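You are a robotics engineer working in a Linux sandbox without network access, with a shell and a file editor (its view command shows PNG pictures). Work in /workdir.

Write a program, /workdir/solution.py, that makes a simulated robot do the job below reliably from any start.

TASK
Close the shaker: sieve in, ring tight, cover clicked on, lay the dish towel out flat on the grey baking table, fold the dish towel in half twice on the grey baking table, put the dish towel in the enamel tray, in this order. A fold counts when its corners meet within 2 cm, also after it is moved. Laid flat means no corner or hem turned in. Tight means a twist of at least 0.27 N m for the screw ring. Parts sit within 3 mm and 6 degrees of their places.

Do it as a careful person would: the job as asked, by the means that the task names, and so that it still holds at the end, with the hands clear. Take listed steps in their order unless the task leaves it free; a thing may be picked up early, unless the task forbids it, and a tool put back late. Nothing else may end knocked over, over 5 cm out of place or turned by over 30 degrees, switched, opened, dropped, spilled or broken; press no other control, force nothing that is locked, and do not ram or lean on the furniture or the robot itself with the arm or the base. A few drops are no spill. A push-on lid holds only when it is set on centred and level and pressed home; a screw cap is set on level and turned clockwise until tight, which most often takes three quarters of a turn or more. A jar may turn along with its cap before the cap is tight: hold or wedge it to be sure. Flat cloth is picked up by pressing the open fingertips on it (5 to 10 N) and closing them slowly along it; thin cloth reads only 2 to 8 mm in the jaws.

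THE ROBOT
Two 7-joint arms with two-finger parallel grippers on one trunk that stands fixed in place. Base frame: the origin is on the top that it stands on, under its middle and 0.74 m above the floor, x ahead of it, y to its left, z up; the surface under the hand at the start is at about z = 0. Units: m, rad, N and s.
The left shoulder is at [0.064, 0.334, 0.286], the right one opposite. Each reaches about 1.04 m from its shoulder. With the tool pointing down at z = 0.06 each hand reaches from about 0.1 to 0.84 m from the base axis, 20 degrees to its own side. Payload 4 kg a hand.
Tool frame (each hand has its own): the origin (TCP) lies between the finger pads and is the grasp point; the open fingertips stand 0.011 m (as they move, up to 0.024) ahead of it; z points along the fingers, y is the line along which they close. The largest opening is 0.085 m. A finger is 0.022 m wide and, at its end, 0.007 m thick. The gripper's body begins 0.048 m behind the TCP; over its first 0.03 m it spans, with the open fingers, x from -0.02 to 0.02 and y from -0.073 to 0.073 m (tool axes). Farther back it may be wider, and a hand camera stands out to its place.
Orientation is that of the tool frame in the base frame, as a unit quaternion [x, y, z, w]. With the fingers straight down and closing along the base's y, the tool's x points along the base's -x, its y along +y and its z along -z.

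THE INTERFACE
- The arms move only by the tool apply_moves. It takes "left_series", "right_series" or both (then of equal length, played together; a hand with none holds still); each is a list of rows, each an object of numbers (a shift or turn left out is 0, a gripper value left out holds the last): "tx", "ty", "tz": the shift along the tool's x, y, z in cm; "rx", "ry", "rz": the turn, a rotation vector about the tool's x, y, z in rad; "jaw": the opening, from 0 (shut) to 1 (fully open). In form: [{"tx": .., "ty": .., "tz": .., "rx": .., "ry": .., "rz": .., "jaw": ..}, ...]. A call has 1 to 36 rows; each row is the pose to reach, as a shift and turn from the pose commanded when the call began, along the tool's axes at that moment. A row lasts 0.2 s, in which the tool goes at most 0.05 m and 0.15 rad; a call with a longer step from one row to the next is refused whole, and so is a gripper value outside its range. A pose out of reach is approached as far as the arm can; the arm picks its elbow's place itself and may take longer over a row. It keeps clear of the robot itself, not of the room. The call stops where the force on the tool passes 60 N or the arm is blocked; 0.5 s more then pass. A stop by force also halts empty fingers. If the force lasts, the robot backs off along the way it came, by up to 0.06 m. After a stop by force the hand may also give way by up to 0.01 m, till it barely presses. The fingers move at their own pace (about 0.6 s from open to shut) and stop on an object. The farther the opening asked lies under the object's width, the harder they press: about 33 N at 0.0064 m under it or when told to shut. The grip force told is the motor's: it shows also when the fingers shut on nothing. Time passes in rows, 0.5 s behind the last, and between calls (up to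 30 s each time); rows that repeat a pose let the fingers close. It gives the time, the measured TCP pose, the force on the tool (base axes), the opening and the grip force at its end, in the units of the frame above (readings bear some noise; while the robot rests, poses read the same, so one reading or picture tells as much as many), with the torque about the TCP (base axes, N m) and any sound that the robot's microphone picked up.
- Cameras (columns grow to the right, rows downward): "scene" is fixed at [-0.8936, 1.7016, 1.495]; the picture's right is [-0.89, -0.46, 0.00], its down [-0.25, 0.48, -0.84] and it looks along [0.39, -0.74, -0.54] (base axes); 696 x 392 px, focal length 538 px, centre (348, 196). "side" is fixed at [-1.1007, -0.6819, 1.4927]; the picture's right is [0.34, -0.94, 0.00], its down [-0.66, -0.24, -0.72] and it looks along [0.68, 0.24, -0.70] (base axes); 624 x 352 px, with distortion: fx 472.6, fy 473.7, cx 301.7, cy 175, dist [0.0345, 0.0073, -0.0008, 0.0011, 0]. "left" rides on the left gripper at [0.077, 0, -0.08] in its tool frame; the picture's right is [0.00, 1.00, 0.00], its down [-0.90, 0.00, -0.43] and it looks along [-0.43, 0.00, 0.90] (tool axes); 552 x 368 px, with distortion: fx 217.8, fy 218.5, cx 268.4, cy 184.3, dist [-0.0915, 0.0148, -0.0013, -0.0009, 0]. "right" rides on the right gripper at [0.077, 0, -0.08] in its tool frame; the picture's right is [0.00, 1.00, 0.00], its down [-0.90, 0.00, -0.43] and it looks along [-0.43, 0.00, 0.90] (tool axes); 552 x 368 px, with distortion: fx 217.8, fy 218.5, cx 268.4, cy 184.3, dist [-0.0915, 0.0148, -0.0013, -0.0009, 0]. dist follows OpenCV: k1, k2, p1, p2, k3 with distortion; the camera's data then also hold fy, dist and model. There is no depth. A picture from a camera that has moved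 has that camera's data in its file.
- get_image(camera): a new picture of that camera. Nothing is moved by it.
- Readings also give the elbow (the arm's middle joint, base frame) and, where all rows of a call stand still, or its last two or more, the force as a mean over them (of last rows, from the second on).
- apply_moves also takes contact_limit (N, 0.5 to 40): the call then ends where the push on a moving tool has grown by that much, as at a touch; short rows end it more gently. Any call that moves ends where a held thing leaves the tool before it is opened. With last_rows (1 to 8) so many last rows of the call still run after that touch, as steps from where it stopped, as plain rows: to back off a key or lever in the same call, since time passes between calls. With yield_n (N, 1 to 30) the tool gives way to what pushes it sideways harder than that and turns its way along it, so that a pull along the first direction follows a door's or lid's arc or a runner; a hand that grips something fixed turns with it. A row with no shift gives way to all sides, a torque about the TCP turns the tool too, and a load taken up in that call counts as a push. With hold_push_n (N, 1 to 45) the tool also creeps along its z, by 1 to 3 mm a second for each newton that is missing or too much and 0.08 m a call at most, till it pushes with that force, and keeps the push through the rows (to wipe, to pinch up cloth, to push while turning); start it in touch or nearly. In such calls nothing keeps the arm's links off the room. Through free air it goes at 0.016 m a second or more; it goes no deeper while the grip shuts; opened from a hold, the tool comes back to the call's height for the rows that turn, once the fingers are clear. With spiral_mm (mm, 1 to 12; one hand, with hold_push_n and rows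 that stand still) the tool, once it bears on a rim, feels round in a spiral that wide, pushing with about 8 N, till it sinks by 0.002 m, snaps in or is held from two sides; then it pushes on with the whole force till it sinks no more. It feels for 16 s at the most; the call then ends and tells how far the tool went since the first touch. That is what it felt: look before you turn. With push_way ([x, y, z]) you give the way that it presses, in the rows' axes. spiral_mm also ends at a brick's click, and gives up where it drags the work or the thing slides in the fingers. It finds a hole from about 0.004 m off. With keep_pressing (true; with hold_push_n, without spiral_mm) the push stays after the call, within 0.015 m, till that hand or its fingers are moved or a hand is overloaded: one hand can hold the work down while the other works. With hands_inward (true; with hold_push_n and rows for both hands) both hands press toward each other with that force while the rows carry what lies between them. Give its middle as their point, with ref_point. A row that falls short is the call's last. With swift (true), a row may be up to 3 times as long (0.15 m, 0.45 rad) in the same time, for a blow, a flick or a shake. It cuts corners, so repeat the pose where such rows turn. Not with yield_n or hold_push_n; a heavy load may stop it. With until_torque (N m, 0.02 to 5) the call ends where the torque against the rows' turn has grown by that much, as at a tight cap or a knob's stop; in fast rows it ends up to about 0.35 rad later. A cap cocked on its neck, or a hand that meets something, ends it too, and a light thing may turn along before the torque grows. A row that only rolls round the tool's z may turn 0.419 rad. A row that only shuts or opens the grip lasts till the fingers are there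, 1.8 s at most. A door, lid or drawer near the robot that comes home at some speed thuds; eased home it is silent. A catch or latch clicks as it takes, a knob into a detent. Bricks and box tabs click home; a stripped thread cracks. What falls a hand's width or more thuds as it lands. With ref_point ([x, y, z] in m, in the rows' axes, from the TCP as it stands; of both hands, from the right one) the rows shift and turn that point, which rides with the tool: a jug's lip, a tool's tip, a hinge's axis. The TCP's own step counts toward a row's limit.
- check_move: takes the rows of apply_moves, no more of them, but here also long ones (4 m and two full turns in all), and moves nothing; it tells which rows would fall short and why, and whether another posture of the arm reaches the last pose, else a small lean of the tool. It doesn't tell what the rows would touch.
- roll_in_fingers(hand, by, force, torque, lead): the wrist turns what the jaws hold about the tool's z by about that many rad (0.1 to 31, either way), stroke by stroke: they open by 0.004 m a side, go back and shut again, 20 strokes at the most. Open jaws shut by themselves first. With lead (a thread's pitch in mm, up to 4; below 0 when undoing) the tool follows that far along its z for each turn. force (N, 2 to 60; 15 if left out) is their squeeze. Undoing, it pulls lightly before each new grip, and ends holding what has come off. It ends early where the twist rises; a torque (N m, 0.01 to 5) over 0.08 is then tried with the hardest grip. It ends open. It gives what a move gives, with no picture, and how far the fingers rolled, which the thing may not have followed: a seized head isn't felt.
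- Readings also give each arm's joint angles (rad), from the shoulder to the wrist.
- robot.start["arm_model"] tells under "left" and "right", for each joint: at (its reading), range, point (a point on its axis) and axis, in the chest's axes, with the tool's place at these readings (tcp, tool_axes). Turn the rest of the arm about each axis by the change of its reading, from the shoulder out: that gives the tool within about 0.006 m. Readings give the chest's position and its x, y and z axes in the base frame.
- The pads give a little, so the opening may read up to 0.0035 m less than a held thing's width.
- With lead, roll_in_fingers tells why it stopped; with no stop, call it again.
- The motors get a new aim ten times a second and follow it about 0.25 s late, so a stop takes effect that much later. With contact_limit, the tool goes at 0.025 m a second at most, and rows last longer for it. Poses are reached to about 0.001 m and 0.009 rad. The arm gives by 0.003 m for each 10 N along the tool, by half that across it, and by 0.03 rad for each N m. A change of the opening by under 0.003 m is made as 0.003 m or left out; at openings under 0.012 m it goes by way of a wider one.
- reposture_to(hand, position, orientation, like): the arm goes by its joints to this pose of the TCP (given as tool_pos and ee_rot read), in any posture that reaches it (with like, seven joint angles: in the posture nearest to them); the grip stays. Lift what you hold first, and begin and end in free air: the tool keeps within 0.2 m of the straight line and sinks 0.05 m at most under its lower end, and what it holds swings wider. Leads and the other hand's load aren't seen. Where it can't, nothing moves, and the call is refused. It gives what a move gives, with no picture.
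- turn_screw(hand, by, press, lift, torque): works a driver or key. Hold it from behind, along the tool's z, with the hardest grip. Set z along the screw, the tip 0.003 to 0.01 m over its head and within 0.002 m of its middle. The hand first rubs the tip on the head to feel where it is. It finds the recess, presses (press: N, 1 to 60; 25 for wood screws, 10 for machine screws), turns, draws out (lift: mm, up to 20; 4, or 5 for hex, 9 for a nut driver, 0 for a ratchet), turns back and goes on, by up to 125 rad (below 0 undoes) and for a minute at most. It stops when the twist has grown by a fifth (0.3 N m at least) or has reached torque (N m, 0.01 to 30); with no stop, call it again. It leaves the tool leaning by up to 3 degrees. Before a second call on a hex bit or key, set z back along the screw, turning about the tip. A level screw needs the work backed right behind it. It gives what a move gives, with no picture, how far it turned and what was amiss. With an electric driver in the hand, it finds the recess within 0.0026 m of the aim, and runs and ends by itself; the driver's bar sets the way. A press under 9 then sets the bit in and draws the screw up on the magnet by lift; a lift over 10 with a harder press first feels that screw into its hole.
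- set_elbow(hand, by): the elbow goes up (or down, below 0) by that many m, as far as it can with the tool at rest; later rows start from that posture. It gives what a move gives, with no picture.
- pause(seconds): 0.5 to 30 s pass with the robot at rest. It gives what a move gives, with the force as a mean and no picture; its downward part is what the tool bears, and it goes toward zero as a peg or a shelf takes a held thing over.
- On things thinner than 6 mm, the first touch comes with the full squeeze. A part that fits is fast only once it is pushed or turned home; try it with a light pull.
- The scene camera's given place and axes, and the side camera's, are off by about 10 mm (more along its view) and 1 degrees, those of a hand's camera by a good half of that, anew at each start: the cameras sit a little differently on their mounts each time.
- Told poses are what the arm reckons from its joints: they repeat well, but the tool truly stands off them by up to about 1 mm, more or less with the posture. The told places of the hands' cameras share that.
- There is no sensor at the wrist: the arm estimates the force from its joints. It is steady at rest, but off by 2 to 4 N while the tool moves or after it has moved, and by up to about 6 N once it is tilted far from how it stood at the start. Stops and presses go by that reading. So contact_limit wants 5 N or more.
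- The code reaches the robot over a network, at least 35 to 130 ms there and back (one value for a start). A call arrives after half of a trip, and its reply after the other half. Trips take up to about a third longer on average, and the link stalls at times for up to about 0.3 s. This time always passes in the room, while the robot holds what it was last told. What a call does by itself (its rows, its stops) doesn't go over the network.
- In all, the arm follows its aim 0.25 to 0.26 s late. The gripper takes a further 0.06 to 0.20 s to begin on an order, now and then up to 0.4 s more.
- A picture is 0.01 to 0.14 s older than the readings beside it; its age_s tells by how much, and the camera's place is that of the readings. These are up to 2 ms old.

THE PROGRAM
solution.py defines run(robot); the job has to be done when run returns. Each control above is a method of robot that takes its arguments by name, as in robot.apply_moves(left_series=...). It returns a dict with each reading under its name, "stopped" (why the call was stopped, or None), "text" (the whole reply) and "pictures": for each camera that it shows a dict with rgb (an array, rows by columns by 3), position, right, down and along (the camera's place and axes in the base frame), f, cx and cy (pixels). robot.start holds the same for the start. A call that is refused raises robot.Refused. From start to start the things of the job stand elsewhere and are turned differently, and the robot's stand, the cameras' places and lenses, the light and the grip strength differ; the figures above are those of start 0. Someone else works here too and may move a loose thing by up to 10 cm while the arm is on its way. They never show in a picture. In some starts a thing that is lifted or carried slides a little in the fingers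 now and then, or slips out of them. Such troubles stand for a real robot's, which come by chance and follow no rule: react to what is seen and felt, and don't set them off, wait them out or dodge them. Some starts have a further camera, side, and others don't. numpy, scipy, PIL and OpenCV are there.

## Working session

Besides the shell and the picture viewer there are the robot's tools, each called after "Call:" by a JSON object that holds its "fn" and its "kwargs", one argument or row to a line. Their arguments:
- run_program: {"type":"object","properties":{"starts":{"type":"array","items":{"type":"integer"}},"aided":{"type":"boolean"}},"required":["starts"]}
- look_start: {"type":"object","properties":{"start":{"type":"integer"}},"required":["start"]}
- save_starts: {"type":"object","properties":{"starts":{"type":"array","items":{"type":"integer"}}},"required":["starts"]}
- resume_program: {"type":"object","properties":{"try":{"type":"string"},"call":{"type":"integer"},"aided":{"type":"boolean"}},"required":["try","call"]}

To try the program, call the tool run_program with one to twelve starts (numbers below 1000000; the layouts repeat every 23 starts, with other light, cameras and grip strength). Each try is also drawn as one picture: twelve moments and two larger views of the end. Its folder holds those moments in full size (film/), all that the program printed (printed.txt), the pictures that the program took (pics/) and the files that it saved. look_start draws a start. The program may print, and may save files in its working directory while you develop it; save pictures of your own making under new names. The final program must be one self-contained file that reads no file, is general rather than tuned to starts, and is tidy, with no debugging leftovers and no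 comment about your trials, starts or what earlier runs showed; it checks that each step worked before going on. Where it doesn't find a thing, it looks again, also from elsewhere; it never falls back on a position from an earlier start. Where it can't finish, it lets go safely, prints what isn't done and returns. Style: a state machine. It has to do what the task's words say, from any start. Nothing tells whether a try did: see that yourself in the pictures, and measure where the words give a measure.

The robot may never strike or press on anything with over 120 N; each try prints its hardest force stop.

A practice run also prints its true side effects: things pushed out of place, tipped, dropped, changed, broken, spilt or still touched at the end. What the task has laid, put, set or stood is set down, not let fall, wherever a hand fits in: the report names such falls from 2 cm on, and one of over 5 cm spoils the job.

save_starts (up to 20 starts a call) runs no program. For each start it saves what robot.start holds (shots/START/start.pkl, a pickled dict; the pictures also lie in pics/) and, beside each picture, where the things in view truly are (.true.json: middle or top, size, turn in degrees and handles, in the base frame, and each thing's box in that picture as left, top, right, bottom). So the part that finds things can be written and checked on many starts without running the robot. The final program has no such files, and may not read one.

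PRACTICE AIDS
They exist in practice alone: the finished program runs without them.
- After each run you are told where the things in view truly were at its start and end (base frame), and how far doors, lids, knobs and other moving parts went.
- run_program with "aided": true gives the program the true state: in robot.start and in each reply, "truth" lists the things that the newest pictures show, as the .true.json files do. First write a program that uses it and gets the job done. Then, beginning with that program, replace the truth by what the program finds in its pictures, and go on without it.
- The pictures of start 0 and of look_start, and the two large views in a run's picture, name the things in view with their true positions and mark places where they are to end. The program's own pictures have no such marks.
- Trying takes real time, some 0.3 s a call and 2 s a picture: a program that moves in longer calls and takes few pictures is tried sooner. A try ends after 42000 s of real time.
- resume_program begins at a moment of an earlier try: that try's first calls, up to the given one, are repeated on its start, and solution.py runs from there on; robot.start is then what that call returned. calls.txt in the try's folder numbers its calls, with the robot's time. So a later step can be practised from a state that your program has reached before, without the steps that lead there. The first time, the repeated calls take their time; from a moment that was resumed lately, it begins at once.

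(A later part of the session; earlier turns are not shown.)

```bash
cd /workdir; cat src/a_base.py src/b_view.py
```

```text
"""Close a shaker, then lay out, fold and put away a dish towel, with two arms and their hand cameras."""
import collections
import contextlib
import itertools
import math
import os, pickle, time  # DEV

import cv2
import numpy as np
from scipy.interpolate import CubicHermiteSpline
from scipy.ndimage import gaussian_filter1d, minimum_filter1d
from scipy.optimize import least_squares
from scipy.spatial.transform import Rotation as Rot

PI = math.pi
X, Y, Z = np.eye(3)
HANDS = ('left', 'right')
SIDE = {'left': 1, 'right': -1}
OTHER = {'left': 'right', 'right': 'left'}
SHOULDER = {h: np.array([0.06, 0.33 * SIDE[h], 0.286]) for h in HANDS}
OPEN = 0.085                    # widest opening of the jaws
LOOK_DOWN = 0.44                # pitch of a hand whose camera looks straight down
WALL_X, WALL_Y = 0.73, -0.925
CUPBOARD_X, CUPBOARD_Z = 0.405, 0.745
_log = []  # DEV
def say(*a):  # DEV
    if not _log: _log.append(open('log.txt', 'a', buffering=1))  # DEV
    print(*[np.round(x, 4).tolist() if isinstance(x, (np.ndarray, float)) else x for x in a], file=_log[0])  # DEV


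class Failed(Exception):
    """A step did not work out; the state machine decides what follows."""


class Parted(Failed):
    """A move ended because something that the fingers touched has left them."""


# ---------------------------------------------------------------- geometry

def vec(*values):
    return np.array(values, float)


def norm(v):
    return np.linalg.norm(v, axis=-1)


def unit(v):
    return np.asarray(v, float) / np.maximum(norm(v), 1e-12)[..., None]


def turned(rotvec):
    return Rot.from_rotvec(rotvec).as_matrix()


def at_height(p, z):
    return vec(p[0], p[1], z)


def heading(v):
    return math.atan2(v[1], v[0])


def wrapped(angle, period=2 * PI):
    return (angle + period / 2) % period - period / 2


def down(yaw, pitch=0.0):
    """Fingers down. At yaw pi the camera is on the +x side; pitch leans the fingers toward the camera."""
    return turned(Z * yaw) @ np.diag([-1.0, 1.0, -1.0]) @ turned(Y * pitch)


def inward(hand, pitch, swing=0.0):
    """Fingers leaning toward the other arm with the camera beneath; swing points them toward +x."""
    return down(PI + SIDE[hand] * (PI / 2 + swing), -pitch)


def tip_ahead(width):
    """How far the fingertips stand ahead of the TCP at an opening."""
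    return 0.011 + 0.013 * (1 - (width / OPEN) ** 2)


def to(position=None, axes=None, width=None):
    """One hand's part of a key pose; what is left out stays as it is."""
    return None if position is None else np.array(position, float), axes, width


def hand_spheres(position, axes, width):
    """Centres and radii of spheres that stand for the fingers, the gripper, its camera and the wrist."""
    tip, half = tip_ahead(width), width / 2
    finger = [(half + 0.0035, tip - 0.003, 0.003), (half + 0.005, tip - 0.016, 0.005),
              (half + 0.009, tip - 0.034, 0.008), (0.6 * half + 0.036, -0.06, 0.013)]
    balls = [(x * max(0.004, 0.011 - r), y * s, z, r) for y, z, r in finger for x in (-1, 1) for s in (-1, 1)]
    balls += [(0, 0, -0.075, 0.03), (0, 0, -0.11, 0.042), (0, 0, -0.2, 0.05), (0, 0, -0.31, 0.055),
              (0.077, 0, -0.085, 0.025), (0.06, 0, -0.17, 0.04)]
    balls = np.array(balls)
    return position + balls[:, :3] @ axes.T, balls[:, 3]


def room_clearance(position, axes):
    """Distance of a hand's body from the table, the walls and the cupboard."""
    centres, radii = hand_spheres(position, axes, 0.04)
    x, y, z = centres[-10:].T
    cupboard = np.hypot(np.maximum(CUPBOARD_X - x, 0), np.maximum(CUPBOARD_Z - z, 0))
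    return (np.min([cupboard, WALL_X - x, y - WALL_Y, z], axis=0) - radii[-10:]).min()


# ---------------------------------------------------------------- motion

class Chain:
    """Kinematics of one arm, used to choose plain elbow-up postures."""

    def __init__(self, start, hand):
        model, chest = start['arm_model'][hand], np.array(start['chest position'])
        self.at, self.range = np.array(model['at']), np.array(model['range'])
        self.points, self.axes = np.array(model['point']) + chest, unit(model['axis'])
        self.tcp = np.array(model['tcp']) + chest
        self.tool = Rot.from_matrix(np.array(model['tool_axes']).T).as_matrix()

    def forward(self, joints):
        axes, shift = np.eye(3), np.zeros(3)
        for point, step in zip(self.points, turned(self.axes * (joints - self.at)[:, None])):
            shift, axes = shift + axes @ (point - step @ point), axes @ step
        return axes @ self.tcp + shift, axes @ self.tool

    def posture(self, position, axes):
        def misfit(joints):
            p, r = self.forward(joints)
            return np.r_[(p - position) * 10, Rot.from_matrix(r.T @ axes).as_rotvec() * 3,
                         joints * [0, 0.002, 0.02, 0, 0.004, 0, 0.002]]

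        low, high = self.range[:, 0] + 0.05, self.range[:, 1] - 0.05
        low[5] = 0.05
        base = heading(position - self.points[0]) * self.axes[0][2]
        seeds = [np.clip([base, 0.5, 0, 1.6, 0, 1.0, roll], low + 0.01, high - 0.01) for roll in (0, 2, -2)]
        return min((least_squares(misfit, q, bounds=(low, high)) for q in seeds), key=lambda fit: fit.cost).x


class Arms:
    """Moves both hands through key poses given in the base frame, and keeps the newest readings."""

    def __init__(self, robot):
        self.robot, self.reading = robot, robot.start
        self.calls, self.truth = 0, robot.start.get('truth')  # DEV
        if 'arm_model' not in robot.start: robot.start['arm_model'] = pickle.load(open('/workdir/shots/0/start.pkl', 'rb'))['arm_model']; robot.start.setdefault('chest position', [0, 0, 0.2858])  # DEV
        self.chain = {h: Chain(robot.start, h) for h in HANDS}

    def place(self, hand):
        return np.array(self.reading[hand + '_tool_pos'])

    def axes(self, hand):
        return Rot.from_quat(self.reading[hand + '_ee_rot']).as_matrix()

    def width(self, hand):
        return self.reading[hand + '_gripper_width']

    def force(self, hand):
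        return np.array(self.reading[hand + '_force'])

    def call(self, control, **arguments):
        t0 = time.time(); self.calls += 1  # DEV
        try:
            reply = getattr(self.robot, control)(**arguments)
        except self.robot.Refused as refusal:
            say(self.calls, control, 'REFUSED', refusal)  # DEV
            raise Failed(f'{control} was refused: {refusal}') from None
        if 'left_tool_pos' in reply:
            self.reading = reply
            say(self.calls, control[:5], 't=%.1f(%d)' % (reply['time'], time.time() - t0), *['%s %s F%s w%.4f g%d' % (h[0], np.round(self.place(h), 4).tolist(), reply[h + '_force'], self.width(h), reply[h + '_gripper_force']) for h in HANDS if h + '_series' in arguments or arguments.get('hand') == h])  # DEV
            [say('    |', l[:200]) for l in reply['text'].split('\n') if not l.startswith(('time:', 'left_', 'right_', 'chest', 'left joints', 'right joints', 'stops so'))]  # DEV
        if control == 'check_move' and 'short' in reply['text']: say(self.calls, 'check', reply['text'][:150])  # DEV
        if reply.get('truth'): self.truth = reply['truth']  # DEV
        return reply

    def series(self, hand, poses):
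        """Rows for apply_moves that lead through these poses."""
        origin, frame = self.place(hand), self.axes(hand)
        rows = []
        for position, axes, width in poses:
            change = np.r_[frame.T @ (position - origin) * 100, Rot.from_matrix(frame.T @ axes).as_rotvec()]
            rows.append(dict(zip(('tx', 'ty', 'tz', 'rx', 'ry', 'rz'), change.tolist())))
            if width is not None:
                rows[-1]['jaw'] = float(np.clip(width / OPEN, 0, 1))
        return rows

    def path(self, keys, step, soft):
        """One pose per row and hand. Corners are rounded over `soft` rows, else the ends are eased."""
        hands = [h for h in HANDS if any(h in key for key in keys)]
        now = {h: (self.place(h), self.axes(h)) for h in hands}
        poses = {h: [] for h in hands}
        for index, key in enumerate(keys):
            legs, count = {}, key.get('rows', 1)
            for h in hands:
                (p, r), (q, s, width) = now[h], key.get(h, to())
                now[h] = q, s = p if q is None else q, r if s is None else s
                legs[h] = p, r, q - p, Rot.from_matrix(r.T @ s).as_rotvec(), width
                count = max(count, math.ceil(max(norm(q - p) / step, norm(legs[h][3]) / 0.135)))
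            shares = [1.0] * count
            if not soft and count >= 3 and index == len(keys) - 1:
                shares[-1:] = [0.7, 0.3]
            if not soft and count >= 3 and index == 0:
                shares[:1] = [0.3, 0.7]
            for u in np.cumsum(shares) / sum(shares):
                for h, (p, r, shift, turn, width) in legs.items():
                    poses[h].append((p + shift * u, r @ turned(turn * u), width))
        for h in hands if soft else ():
            padded = [(self.place(h), self.axes(h), None)] * (soft - 1) + poses[h] + poses[h][-1:] * (soft - 1)
            windows = [padded[i:i + soft] for i in range(len(padded) - soft + 1)]
            poses[h] = [(np.mean([p for p, _, _ in w], axis=0),
                         Rot.from_matrix([r for _, r, _ in w]).mean().as_matrix(), w[0][2]) for w in windows]
        return poses

    def go(self, *keys, step=0.046, soft=0, **options):
        """Move through key poses, each a dict of hand: to(...), with 'rows' for its least duration."""
        poses = self.path(keys, step, soft)
        for h, rows in poses.items():
            least = min(0.008, room_clearance(self.place(h), self.axes(h)) - 0.002)
            if min(room_clearance(p, r) for p, r, _ in rows) < least:
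                raise Failed(f'the {h} hand would come too near the furniture')
        count = len(next(iter(poses.values())))
        size = math.ceil(count / math.ceil(count / 36))
        for first in range(0, count, size):
            rows = {h + '_series': self.series(h, poses[h][first:first + size]) for h in poses}
            reply = self.call('apply_moves', **rows, **options)
            if 'out of reach' in reply['text']:
                raise Failed('a pose was out of reach')
            if reply['stopped'] and 'as was asked' not in reply['text']:
                raise (Parted if 'left the tool' in reply['text'] else Failed)(reply['stopped'])
            if reply['stopped']:
                break
        return reply

    def move(self, hand, *keys, **options):
        return self.go(*[{hand: key} for key in keys], **options)

    def grip(self, hand, width, rows=2):
        return self.go({hand: to(width=width), 'rows': rows})

    def leave(self, key, **options):
        """Move to one key pose with fingers that are not meant to keep what they touch."""
        for _ in range(3):
            try:
                return self.go(key, **options)
            except Parted:
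                pass
        return self.go(key, **options)

    def settle(self, hand, position, axes):
        """Take out what is left of the arm's following error."""
        if norm((self.place(hand) - position)[:2]) > 0.0005:
            self.go({hand: to(position, axes), 'rows': 2})

    def feel(self, hand, shift, limit=6):
        """Move slowly until the hand or its load touches something; tells whether it did."""
        return bool(self.move(hand, to(self.place(hand) + shift), step=0.004, contact_limit=limit)['stopped'])

    def reaches(self, hand, *keys):
        poses = self.path([{hand: key} for key in keys], 1.0, 0)[hand]
        if min(room_clearance(p, r) for p, r, _ in poses) < 0.008:
            return False
        poses = poses[::-1][::math.ceil(len(poses) / 12)][::-1] if len(poses) > 36 else poses
        return 'fall short' not in self.call('check_move', **{hand + '_series': self.series(hand, poses)})['text']

    def reposture(self, hand, position, axes):
        position = np.array(position, float)
        self.call('reposture_to', hand=hand, position=position.tolist(),
                  orientation=Rot.from_matrix(axes).as_quat().tolist(),
                  like=self.chain[hand].posture(position, axes).tolist())

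    def travel(self, hand, position, axes, width=None):
        """Go through free air: straight if the arm can, else by its joints."""
        if self.reaches(hand, to(position, axes, width)):
            self.move(hand, to(position, axes, width))
        else:
            self.reposture(hand, position, axes)
            if width is not None:
                self.grip(hand, width)


# ---------------------------------------------------------------- pictures

class Camera:
    """What is learnt about a camera: its offset from the told pose (own axes) and how it renders grey."""

    def __init__(self):
        self.mount, self.grey = np.zeros(6), None


class View:
    """One picture, with its geometry and its colours relative to the grey table."""

    def __init__(self, picture, camera, tool=None, load=None):
        self.camera, self.tool, self.load = camera, tool, load
        self.told = np.array(picture['position'], float)
        self.told_axes = Rot.from_matrix(np.column_stack([picture[k] for k in ('right', 'down', 'along')])).as_matrix()
        self.focal = vec(picture['f'], picture.get('fy', picture['f']))
        self.centre = vec(picture['cx'], picture['cy'])
        self.dist = np.array(picture.get('dist', np.zeros(5)), float)
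        rgb = picture['rgb'].astype(np.float32)
        level = rgb.mean(axis=2)
        bright = (level >= np.median(level)) & (rgb.max(axis=2) < 250)
        if camera.grey is None:
            camera.grey = np.median(rgb[bright] / level[bright, None], axis=0)
        self.rgb = rgb / (camera.grey * np.median(level[bright])).astype(np.float32)
        red, green, blue = cv2.split(cv2.GaussianBlur(self.rgb, (0, 0), 0.6))
        self.level = (red + green + blue) / 3
        self.redness = np.log((red + 0.06) / (green + 0.06))
        self.yellowness = np.log((green + 0.06) / (blue + 0.06))
        self.colour = cv2.merge([self.level, 1.5 * (red - green), 1.5 * (green - blue)])

    @property
    def place(self):
        return self.told + self.told_axes @ self.camera.mount[:3]

    @property
    def axes(self):
        return self.told_axes @ turned(self.camera.mount[3:])

    def project(self, points):
        local = (points - self.place) @ self.axes
        flat = local[..., :2] / np.maximum(local[..., 2:], 1e-3)
        x, y = np.moveaxis(flat / np.maximum(norm(flat) / 2, 1)[..., None], -1, 0)
        k1, k2, p1, p2, k3 = self.dist
        r2 = x * x + y * y
        scale = 1 + r2 * (k1 + r2 * (k2 + r2 * k3))
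        return np.stack([x * scale + 2 * p1 * x * y + p2 * (r2 + 2 * x * x),
                         y * scale + 2 * p2 * x * y + p1 * (r2 + 2 * y * y)], axis=-1) * self.focal + self.centre

    def rays(self, pixels):
        matrix = np.array([[self.focal[0], 0, self.centre[0]], [0, self.focal[1], self.centre[1]], [0, 0, 1]])
        flat = cv2.undistortPoints(np.array(pixels, float).reshape(-1, 1, 2), matrix, self.dist).reshape(-1, 2)
        return unit(np.c_[flat, np.ones(len(flat))] @ self.axes.T)

    def on_plane(self, pixels, height):
        rays = self.rays(pixels)
        return self.place + rays * ((height - self.place[2]) / np.minimum(rays[:, 2:], -1e-3))

    def clear(self, solids=(), margin=3):
        """1 where the picture is hidden neither by the hand's fingers and load nor by the hull of one of the solids."""
        mask = np.ones(self.level.shape, np.uint8)
        solids = list(solids)
        if self.tool is not None:
            position, axes, width = self.tool
            tip, half = tip_ahead(width), width / 2
            sections = [(0.011, half, half + 0.008, tip), (0.011, half, half + 0.012, tip - 0.036),
                        (0.019, half - 0.006, half + 0.03, tip - 0.042), (0.02, 0, 0.075, -0.055)]
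            solids += [] if self.load is None else [position + self.load @ axes.T]
            for side in (-1, 1):
                rims = [[(x * s, y * side, z) for s in (-1, 1) for y in (inner, outer)] for x, inner, outer, z in sections]
                solids += [position + np.array(a + b) @ axes.T for a, b in zip(rims, rims[1:])]
        for solid in solids:
            cv2.fillConvexPoly(mask, cv2.convexHull(np.round(self.project(solid)).astype(np.int32)), 0)
        return cv2.erode(mask, np.ones((2 * margin + 1,) * 2), borderValue=0).astype(np.float32)


def sample(image, pixels):
    """Values of an image at an array of pixel positions of any shape; 0 outside."""
    flat = pixels.reshape(-1, 2).astype(np.float32)
    grid = np.resize(flat, (-(-len(flat) // 1024), 1024, 2))
    values = cv2.remap(image, grid[..., 0], grid[..., 1], cv2.INTER_LINEAR)
    return values.reshape(-1, *image.shape[2:])[:len(flat)].reshape(pixels.shape[:-1] + image.shape[2:])


def blobs(mask, least=1):
    """The connected parts of a mask, largest first."""
    _, labels, stats, _ = cv2.connectedComponentsWithStats(mask.astype(np.uint8))
    return [labels == i + 1 for i in np.argsort(-stats[1:, cv2.CC_STAT_AREA]) if stats[i + 1, cv2.CC_STAT_AREA] >= least]


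def pixels_of(mask):
    return np.argwhere(mask)[:, ::-1].astype(float)


def edge_normals(view, points, along):
    """Pixels of points on a curve, and the curve's normals in the picture (to the right of `along`, seen from above)."""
    pixels = view.project(points)
    tangent = unit(view.project(points + along * 0.0005) - pixels)
    return pixels, np.stack([-tangent[..., 1], tangent[..., 0]], axis=-1)


def nearest_edges(image, pixels, normals, reach):
    """Offset along each normal to the best edge within reach, and its contrast. In a
    one-channel image only edges count that fall along the normal."""
    steps = np.arange(-reach - 1, reach + 1.01, 0.25)
    profile = sample(image, pixels[:, None] + steps[:, None] * normals[:, None])
    fall = profile[:, :-6] - profile[:, 6:]
    contrast, steps = norm(fall) if fall.ndim == 3 else fall, steps[3:-3]
    peak = np.pad((contrast[:, 1:-1] >= contrast[:, :-2]) & (contrast[:, 1:-1] > contrast[:, 2:]), ((0, 0), (1, 1)))
    best = np.argmax(peak * contrast * np.exp(-(steps / reach) ** 2), axis=1).clip(1, len(steps) - 2)
    before, top, after = (contrast[np.arange(len(best)), best + i] for i in (-1, 0, 1))
    shift = np.clip((before - after) / np.minimum(2 * (before - 2 * top + after), -1e-6), -0.5, 0.5)
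    return steps[best] + 0.25 * shift, top * peak[np.arange(len(best)), best]


def fit_outline(guess, outline, sights, reaches, prior, faint=0.05):
    """Fit a model's outline to the edges in pictures.

    outline(values, view) gives points, tangents and which of them show; sights are (view, image, clear mask);
    prior(values) gives further residuals. Returns the values and the share of the outline found in place."""
    values = np.array(guess, float)
    for reach in reaches:
        found, shown = [], 0
        for view, image, clear in sights:
            points, along, shows = outline(values, view)
            pixels, normals = edge_normals(view, points, along)
            offset, contrast = nearest_edges(image, pixels, normals, reach)
            shows = shows & (sample(clear, pixels) > 0.9)
            weight = np.sqrt(np.clip(contrast / (3 * faint), 0, 1)) * (contrast > faint) * shows
            found.append((view, pixels + normals * offset[:, None], normals, weight))
            shown += shows.sum()

        def misses(v):
            return np.concatenate([((view.project(outline(v, view)[0]) - edge) * normals).sum(axis=1) * weight
                                   for view, edge, normals, weight in found])

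        scale = 0.25 * reach
        values = least_squares(lambda v: np.r_[np.arcsinh(misses(v) / scale) * scale, prior(v)], values,
                               x_scale=0.01, max_nfev=12).x
    weights = np.concatenate([f[3] for f in found])
    return values, ((np.abs(misses(values)) < 0.8 * weights) & (weights > 0)).sum() / max(shown, 12)


class Eyes:
    """Takes pictures with the hand cameras."""

    def __init__(self, arms):
        self.arms, self.cameras = arms, {h: Camera() for h in HANDS}

    def look(self, hand, load=None):
        """A new view; load is the outline of what the hand holds, as points in the tool's frame."""
        picture = self.arms.call('get_image', camera=hand)['pictures'][hand]
        keep(self.arms, hand, picture, self.cameras[hand])  # DEV
        return View(picture, self.cameras[hand], (self.arms.place(hand), self.arms.axes(hand), self.arms.width(hand)), load)

    def look_from(self, hand, position, axes, load=None):
        self.arms.travel(hand, position, axes, OPEN if load is None else None)
        return self.look(hand, load)
```

```bash
cd /workdir; grep -n -A26 "def pinch(" /tmp/src_086/f_towel.py; cd dev; python3 cfeat2.py | cut -c1-150 | awk '{print}' | sed -e 's/b1.*wedge/wedge/' | column -c 200 | head -70; ls /workdir/dev/state_*
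```

```text
152:    def pinch(self, spots, width, push=7, clearance=0.004, step=0.0, anchored=False):
153-        """Pinch the cloth up from the table; spots gives a point, the hand's axes and the way out for each hand.
154-
155-        Where the outer finger stands beside the cloth, the hand tilts so that it is lower by `step`.
156-        If anchored, the hand moves in as it shuts, so that the inner finger stays where it is.
157-        """
158-        arms, widths = self.arms, [width] * 3 + list(np.arange(width - 0.01, 0.012, -0.01)) + [0]
159-
160-        def tilted(hand, opening):
161-            _, axes, out = spots[hand]
162-            return leaning(out, math.asin(step / (max(opening, 0.016) + 0.004))) @ axes
163-
164-        def pose(hand, opening):
165-            shift = (tilted(hand, width) - tilted(hand, opening))[:, 2] * 0.02 - spots[hand][2] * anchored * (width - opening) / 2
166-            return goals[hand] + shift, tilted(hand, opening), opening
167-
168-        goals = {h: touching(spots[h][0], tilted(h, width), width, clearance, spots[h][2]) for h in spots}
169-        self.approach({h: to(goals[h] + Z * 0.06, tilted(h, width), width) for h in spots})
170-        arms.leave({h: to(goals[h]) for h in spots})
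171-        rows = {h + '_series': arms.series(h, [pose(h, w) for w in widths]) for h in spots}
172-        arms.call('apply_moves', **rows, hold_push_n=push)
173-        snap(self.eyes, 'shut', list(spots))  # DEV
174-
175-    def release(self, *hands, width=0.04):
176-        """Open these hands where they are and lift them off the cloth."""
177-        self.arms.leave({**{h: to(width=width) for h in hands}, 'rows': 2})
178-        self.arms.leave({h: to(self.arms.place(h) + Z * 0.06) for h in hands})
/workdir/dev/state_3.pkl
/workdir/dev/state_6.pklbash: column: command not found
```

```bash
cd /workdir; for d in runs/100_*; do echo == $d; grep -E "^(GAPS (closed|landed|shut|towed)|STATE (square|first|second|put|inspect (half|quarter|tray))|RECT|TRAY|CENTRED)" $d/log.txt | tail -42 | grep -E "^(STATE square|RECT|TRAY|GAPS (shut|towed))" | cut -c1-170 | tail -14; done
```

```text
== runs/100_start100
RECT [[673, -255], [678, 238], [343, 234], [338, -251]] sides [492, 336, 486, 335] bulge 5 skew -5 blunt [13, 7, 10, 5]
STATE square up call 346 t 563.4
RECT [[685, -254], [678, 237], [345, 235], [346, -254]] sides [491, 334, 489, 339] bulge 6 skew 3 blunt [14, 5, 9, 6]
RECT [[687, -251], [680, 238], [343, 235], [346, -255]] sides [489, 337, 490, 341] bulge 5 skew 0 blunt [14, 7, 10, 7]
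GAPS shut (348 -241 1) (363 198 1) (688 210 1) (679 -224 16) 01:439 32:434 03:331 12:325 02:564 13:527 0.93
RECT [[277, -100], [622, -103], [627, 142], [285, 149]] sides [345, 245, 342, 249] bulge 6 skew 3 blunt [10, 8, 2, 4]
GAPS shut (297 -99 1) (314 -83 7) (610 -96 3) (598 -87 18) 01:24 32:21 03:301 12:296 02:313 13:284 0.46
TRAY [0.125, -0.644, 0.0] 12 0.7116
RECT [[325, -113], [563, -93], [558, 82], [312, 59]] sides [239, 175, 247, 173] bulge 7 skew 9 blunt [1, 2, 15, 2]
GAPS shut (538 47 5) (515 45 1) (522 61 6) (513 47 22) 01:23 32:23 03:30 12:18 02:21 13:21 0.24
GAPS towed (223 -558 14) (205 -547 5) (199 -548 11) (193 -565 27) 01:22 32:24 03:33 12:8 02:26 13:30 0.24
TRAY [0.125, -0.644, 0.0] 12 0.6425
RECT [[9, -764], [253, -713], [218, -545], [-35, -613]] sides [249, 172, 262, 157] bulge 10 skew -3 blunt [10, 12, 15, 1]
TRAY [0.125, -0.644, 0.0] 12 0.6425
== runs/100_start102
RECT [[626, -258], [655, 234], [314, 247], [288, -237]] sides [494, 340, 485, 340] bulge 6 skew -3 blunt [7, 11, 2, 8]
GAPS shut (627 -238 2) (642 202 12) (313 227 7) (294 -215 1) 01:440 32:442 03:333 12:329 02:561 13:543 0.92
RECT [[280, -240], [683, -230], [627, -57], [267, -133]] sides [402, 181, 368, 108] bulge 79 skew -50 blunt [36, 67, 89, 43]
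GAPS shut (642 -202 1) (618 -168 0) (301 -208 1) (334 -205 5) 01:41 32:33 03:308 12:319 02:341 13:286 0.25
GAPS shut (578 -58 4) (470 -394 13) (472 -106 30) (359 27 12) 01:353 32:175 03:235 12:288 02:119 13:435 0.34
GAPS shut (477 120 22) (538 -81 11) (409 84 1) (468 390 29) 01:210 32:312 03:270 12:209 02:79 13:476 0.4
GAPS shut (376 94 17) (609 -268 26) (398 -117 1) (625 259 14) 01:430 32:439 03:298 12:260 02:212 13:527 0.58
GAPS shut (673 203 21) (676 -236 12) (386 -140 10) (356 215 12) 01:439 32:356 03:317 12:305 02:447 13:552 0.88
RECT [[624, -283], [662, 203], [330, 219], [292, -264]] sides [487, 333, 485, 333] bulge 7 skew -12 blunt [2, 13, 2, 12]
RECT [[624, -282], [663, 204], [331, 219], [292, -264]] sides [488, 332, 485, 332] bulge 7 skew -14 blunt [2, 13, 2, 12]
STATE square up call 521 t 914.7
RECT [[630, -287], [661, 204], [329, 220], [293, -260]] sides [492, 333, 481, 337] bulge 7 skew -2 blunt [3, 13, 2, 11]
RECT [[629, -287], [659, 201], [323, 221], [293, -262]] sides [489, 336, 484, 336] bulge 11 skew 3 blunt [2, 10, 4, 12]
GAPS shut (320 211 1) (303 -225 13) (628 -268 7) (654 183 1) 01:436 32:451 03:335 12:327 02:569 13:538 0.91
== runs/100_start107
GAPS shut (400 -244 1) (342 205 2) (656 241 1) (640 -228 22) 01:452 32:469 03:241 12:316 02:548 13:526 0.88
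RECT [[669, -240], [656, 247], [323, 241], [334, -246]] sides [487, 333, 488, 335] bulge 6 skew 2 blunt [7, 16, 3, 16]
RECT [[661, -249], [651, 238], [319, 235], [323, -256]] sides [487, 332, 491, 339] bulge 6 skew -1 blunt [6, 16, 4, 17]
RECT [[661, -249], [655, 235], [317, 235], [321, -250]] sides [485, 338, 485, 340] bulge 8 skew 4 blunt [6, 18, 4, 14]
GAPS shut (661 -231 11) (635 195 13) (318 210 4) (324 -228 1) 01:426 32:438 03:337 12:317 02:558 13:525 0.9
RECT [[290, -94], [631, -98], [627, 142], [287, 143]] sides [341, 240, 340, 237] bulge 7 skew -7 blunt [3, 7, 1, 2]
GAPS shut (612 -98 19) (597 -82 1) (302 -90 1) (307 -95 2) 01:28 32:7 03:305 12:295 02:310 13:290 0.46
TRAY [0.152, -0.602, 0.0] -8 0.7059
RECT [[327, -110], [565, -91], [544, 86], [297, 57]] sides [239, 178, 249, 170] bulge 6 skew -11 blunt [3, 1, 6, 12]
GAPS shut (533 67 24) (521 61 3) (534 78 1) (534 50 3) 01:24 32:28 03:27 12:21 02:25 13:17 0.25
GAPS towed (287 -581 30) (275 -581 9) (295 -568 6) (281 -592 7) 01:24 32:27 03:26 12:24 02:28 13:12 0.26
TRAY [0.152, -0.602, 0.0] -8 0.6741
RECT [[20, -666], [248, -738], [296, -569], [63, -512]] sides [239, 175, 240, 159] bulge 7 skew 0 blunt [3, 5, 4, 3]
TRAY [0.152, -0.602, 0.0] -8 0.6741
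== runs/100_start109
GAPS shut (346 -227 23) (368 232 5) (673 242 1) (654 -228 13) 01:459 32:470 03:308 12:305 02:572 13:541 0.95
RECT [[668, -244], [668, 248], [326, 246], [331, -241]] sides [492, 342, 487, 337] bulge 5 skew 3 blunt [5, 12, 3, 7]
RECT [[665, -247], [670, 246], [327, 246], [328, -244]] sides [493, 342, 490, 337] bulge 5 skew 0 blunt [5, 13, 2, 12]
RECT [[666, -243], [668, 246], [327, 244], [327, -242]] sides [489, 341, 486, 339] bulge 6 skew -2 blunt [2, 12, 1, 10]
GAPS shut (678 -224 1) (655 219 15) (328 228 2) (337 -215 3) 01:443 32:443 03:341 12:327 02:571 13:538 0.91
RECT [[281, -100], [628, -102], [631, 143], [284, 141]] sides [347, 244, 347, 241] bulge 9 skew 4 blunt [3, 6, 7, 1]
GAPS shut (617 -100 1) (595 -86 1) (302 -100 1) (313 -99 7) 01:26 32:12 03:304 12:293 02:315 13:282 0.47
TRAY [0.176, -0.662, 0.0] 26 0.6579
RECT [[331, -117], [564, -91], [554, 85], [306, 48]] sides [235, 176, 251, 167] bulge 7 skew 7 blunt [3, 2, 8, 0]
GAPS shut (530 60 11) (526 54 5) (537 74 4) (541 59 1) 01:9 32:15 03:14 12:22 02:17 13:16 0.25
GAPS towed (237 -556 16) (236 -559 9) (242 -537 9) (253 -555 5) 01:7 32:21 03:19 12:22 02:20 13:17 0.26
TRAY [0.176, -0.662, 0.0] 26 0.6189
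RECT [[102, -797], [326, -704], [244, -539], [32, -660]] sides [243, 184, 244, 154] bulge 8 skew -2 blunt [15, 12, 2, 5]
TRAY [0.176, -0.662, 0.0] 26 0.6189
== runs/100_start113
== runs/100_start120
RECT [[682, -245], [676, 240], [341, 244], [344, -242]] sides [486, 335, 486, 338] bulge 5 skew 10 blunt [8, 8, 1, 9]
STATE square up call 320 t 547.5
RECT [[683, -244], [689, 243], [349, 245], [345, -244]] sides [487, 340, 489, 338] bulge 5 skew -3 blunt [6, 11, 2, 7]
RECT [[683, -242], [694, 243], [348, 244], [348, -244]] sides [485, 346, 488, 335] bulge 9 skew -6 blunt [5, 15, 2, 4]
GAPS shut (688 -226 2) (683 213 14) (355 232 2) (352 -222 7) 01:439 32:454 03:336 12:328 02:566 13:546 0.92
RECT [[279, -96], [623, -99], [623, 141], [287, 140]] sides [344, 240, 337, 236] bulge 4 skew 5 blunt [5, 9, 0, 1]
GAPS shut (608 -100 7) (590 -86 1) (295 -94 1) (304 -99 8) 01:23 32:12 03:304 12:295 02:313 13:286 0.46
TRAY [0.146, -0.665, 0.0] -12 0.7187
RECT [[327, -118], [565, -88], [552, 94], [309, 51]] sides [240, 183, 247, 170] bulge 5 skew 15 blunt [6, 1, 12, 7]
GAPS shut (533 63 9) (509 60 4) (527 80 4) (541 59 1) 01:24 32:25 03:12 12:26 02:18 13:32 0.26
GAPS towed (291 -664 19) (277 -655 8) (301 -646 13) (296 -671 22) 01:19 32:27 03:9 12:26 02:21 13:28 0.26
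TRAY [0.146, -0.665, 0.0] -12 0.6541
RECT [[17, -718], [234, -813], [306, -650], [69, -560]] sides [236, 178, 254, 167] bulge 7 skew -5 blunt [6, 5, 6, 5]
TRAY [0.146, -0.665, 0.0] -12 0.6541
```

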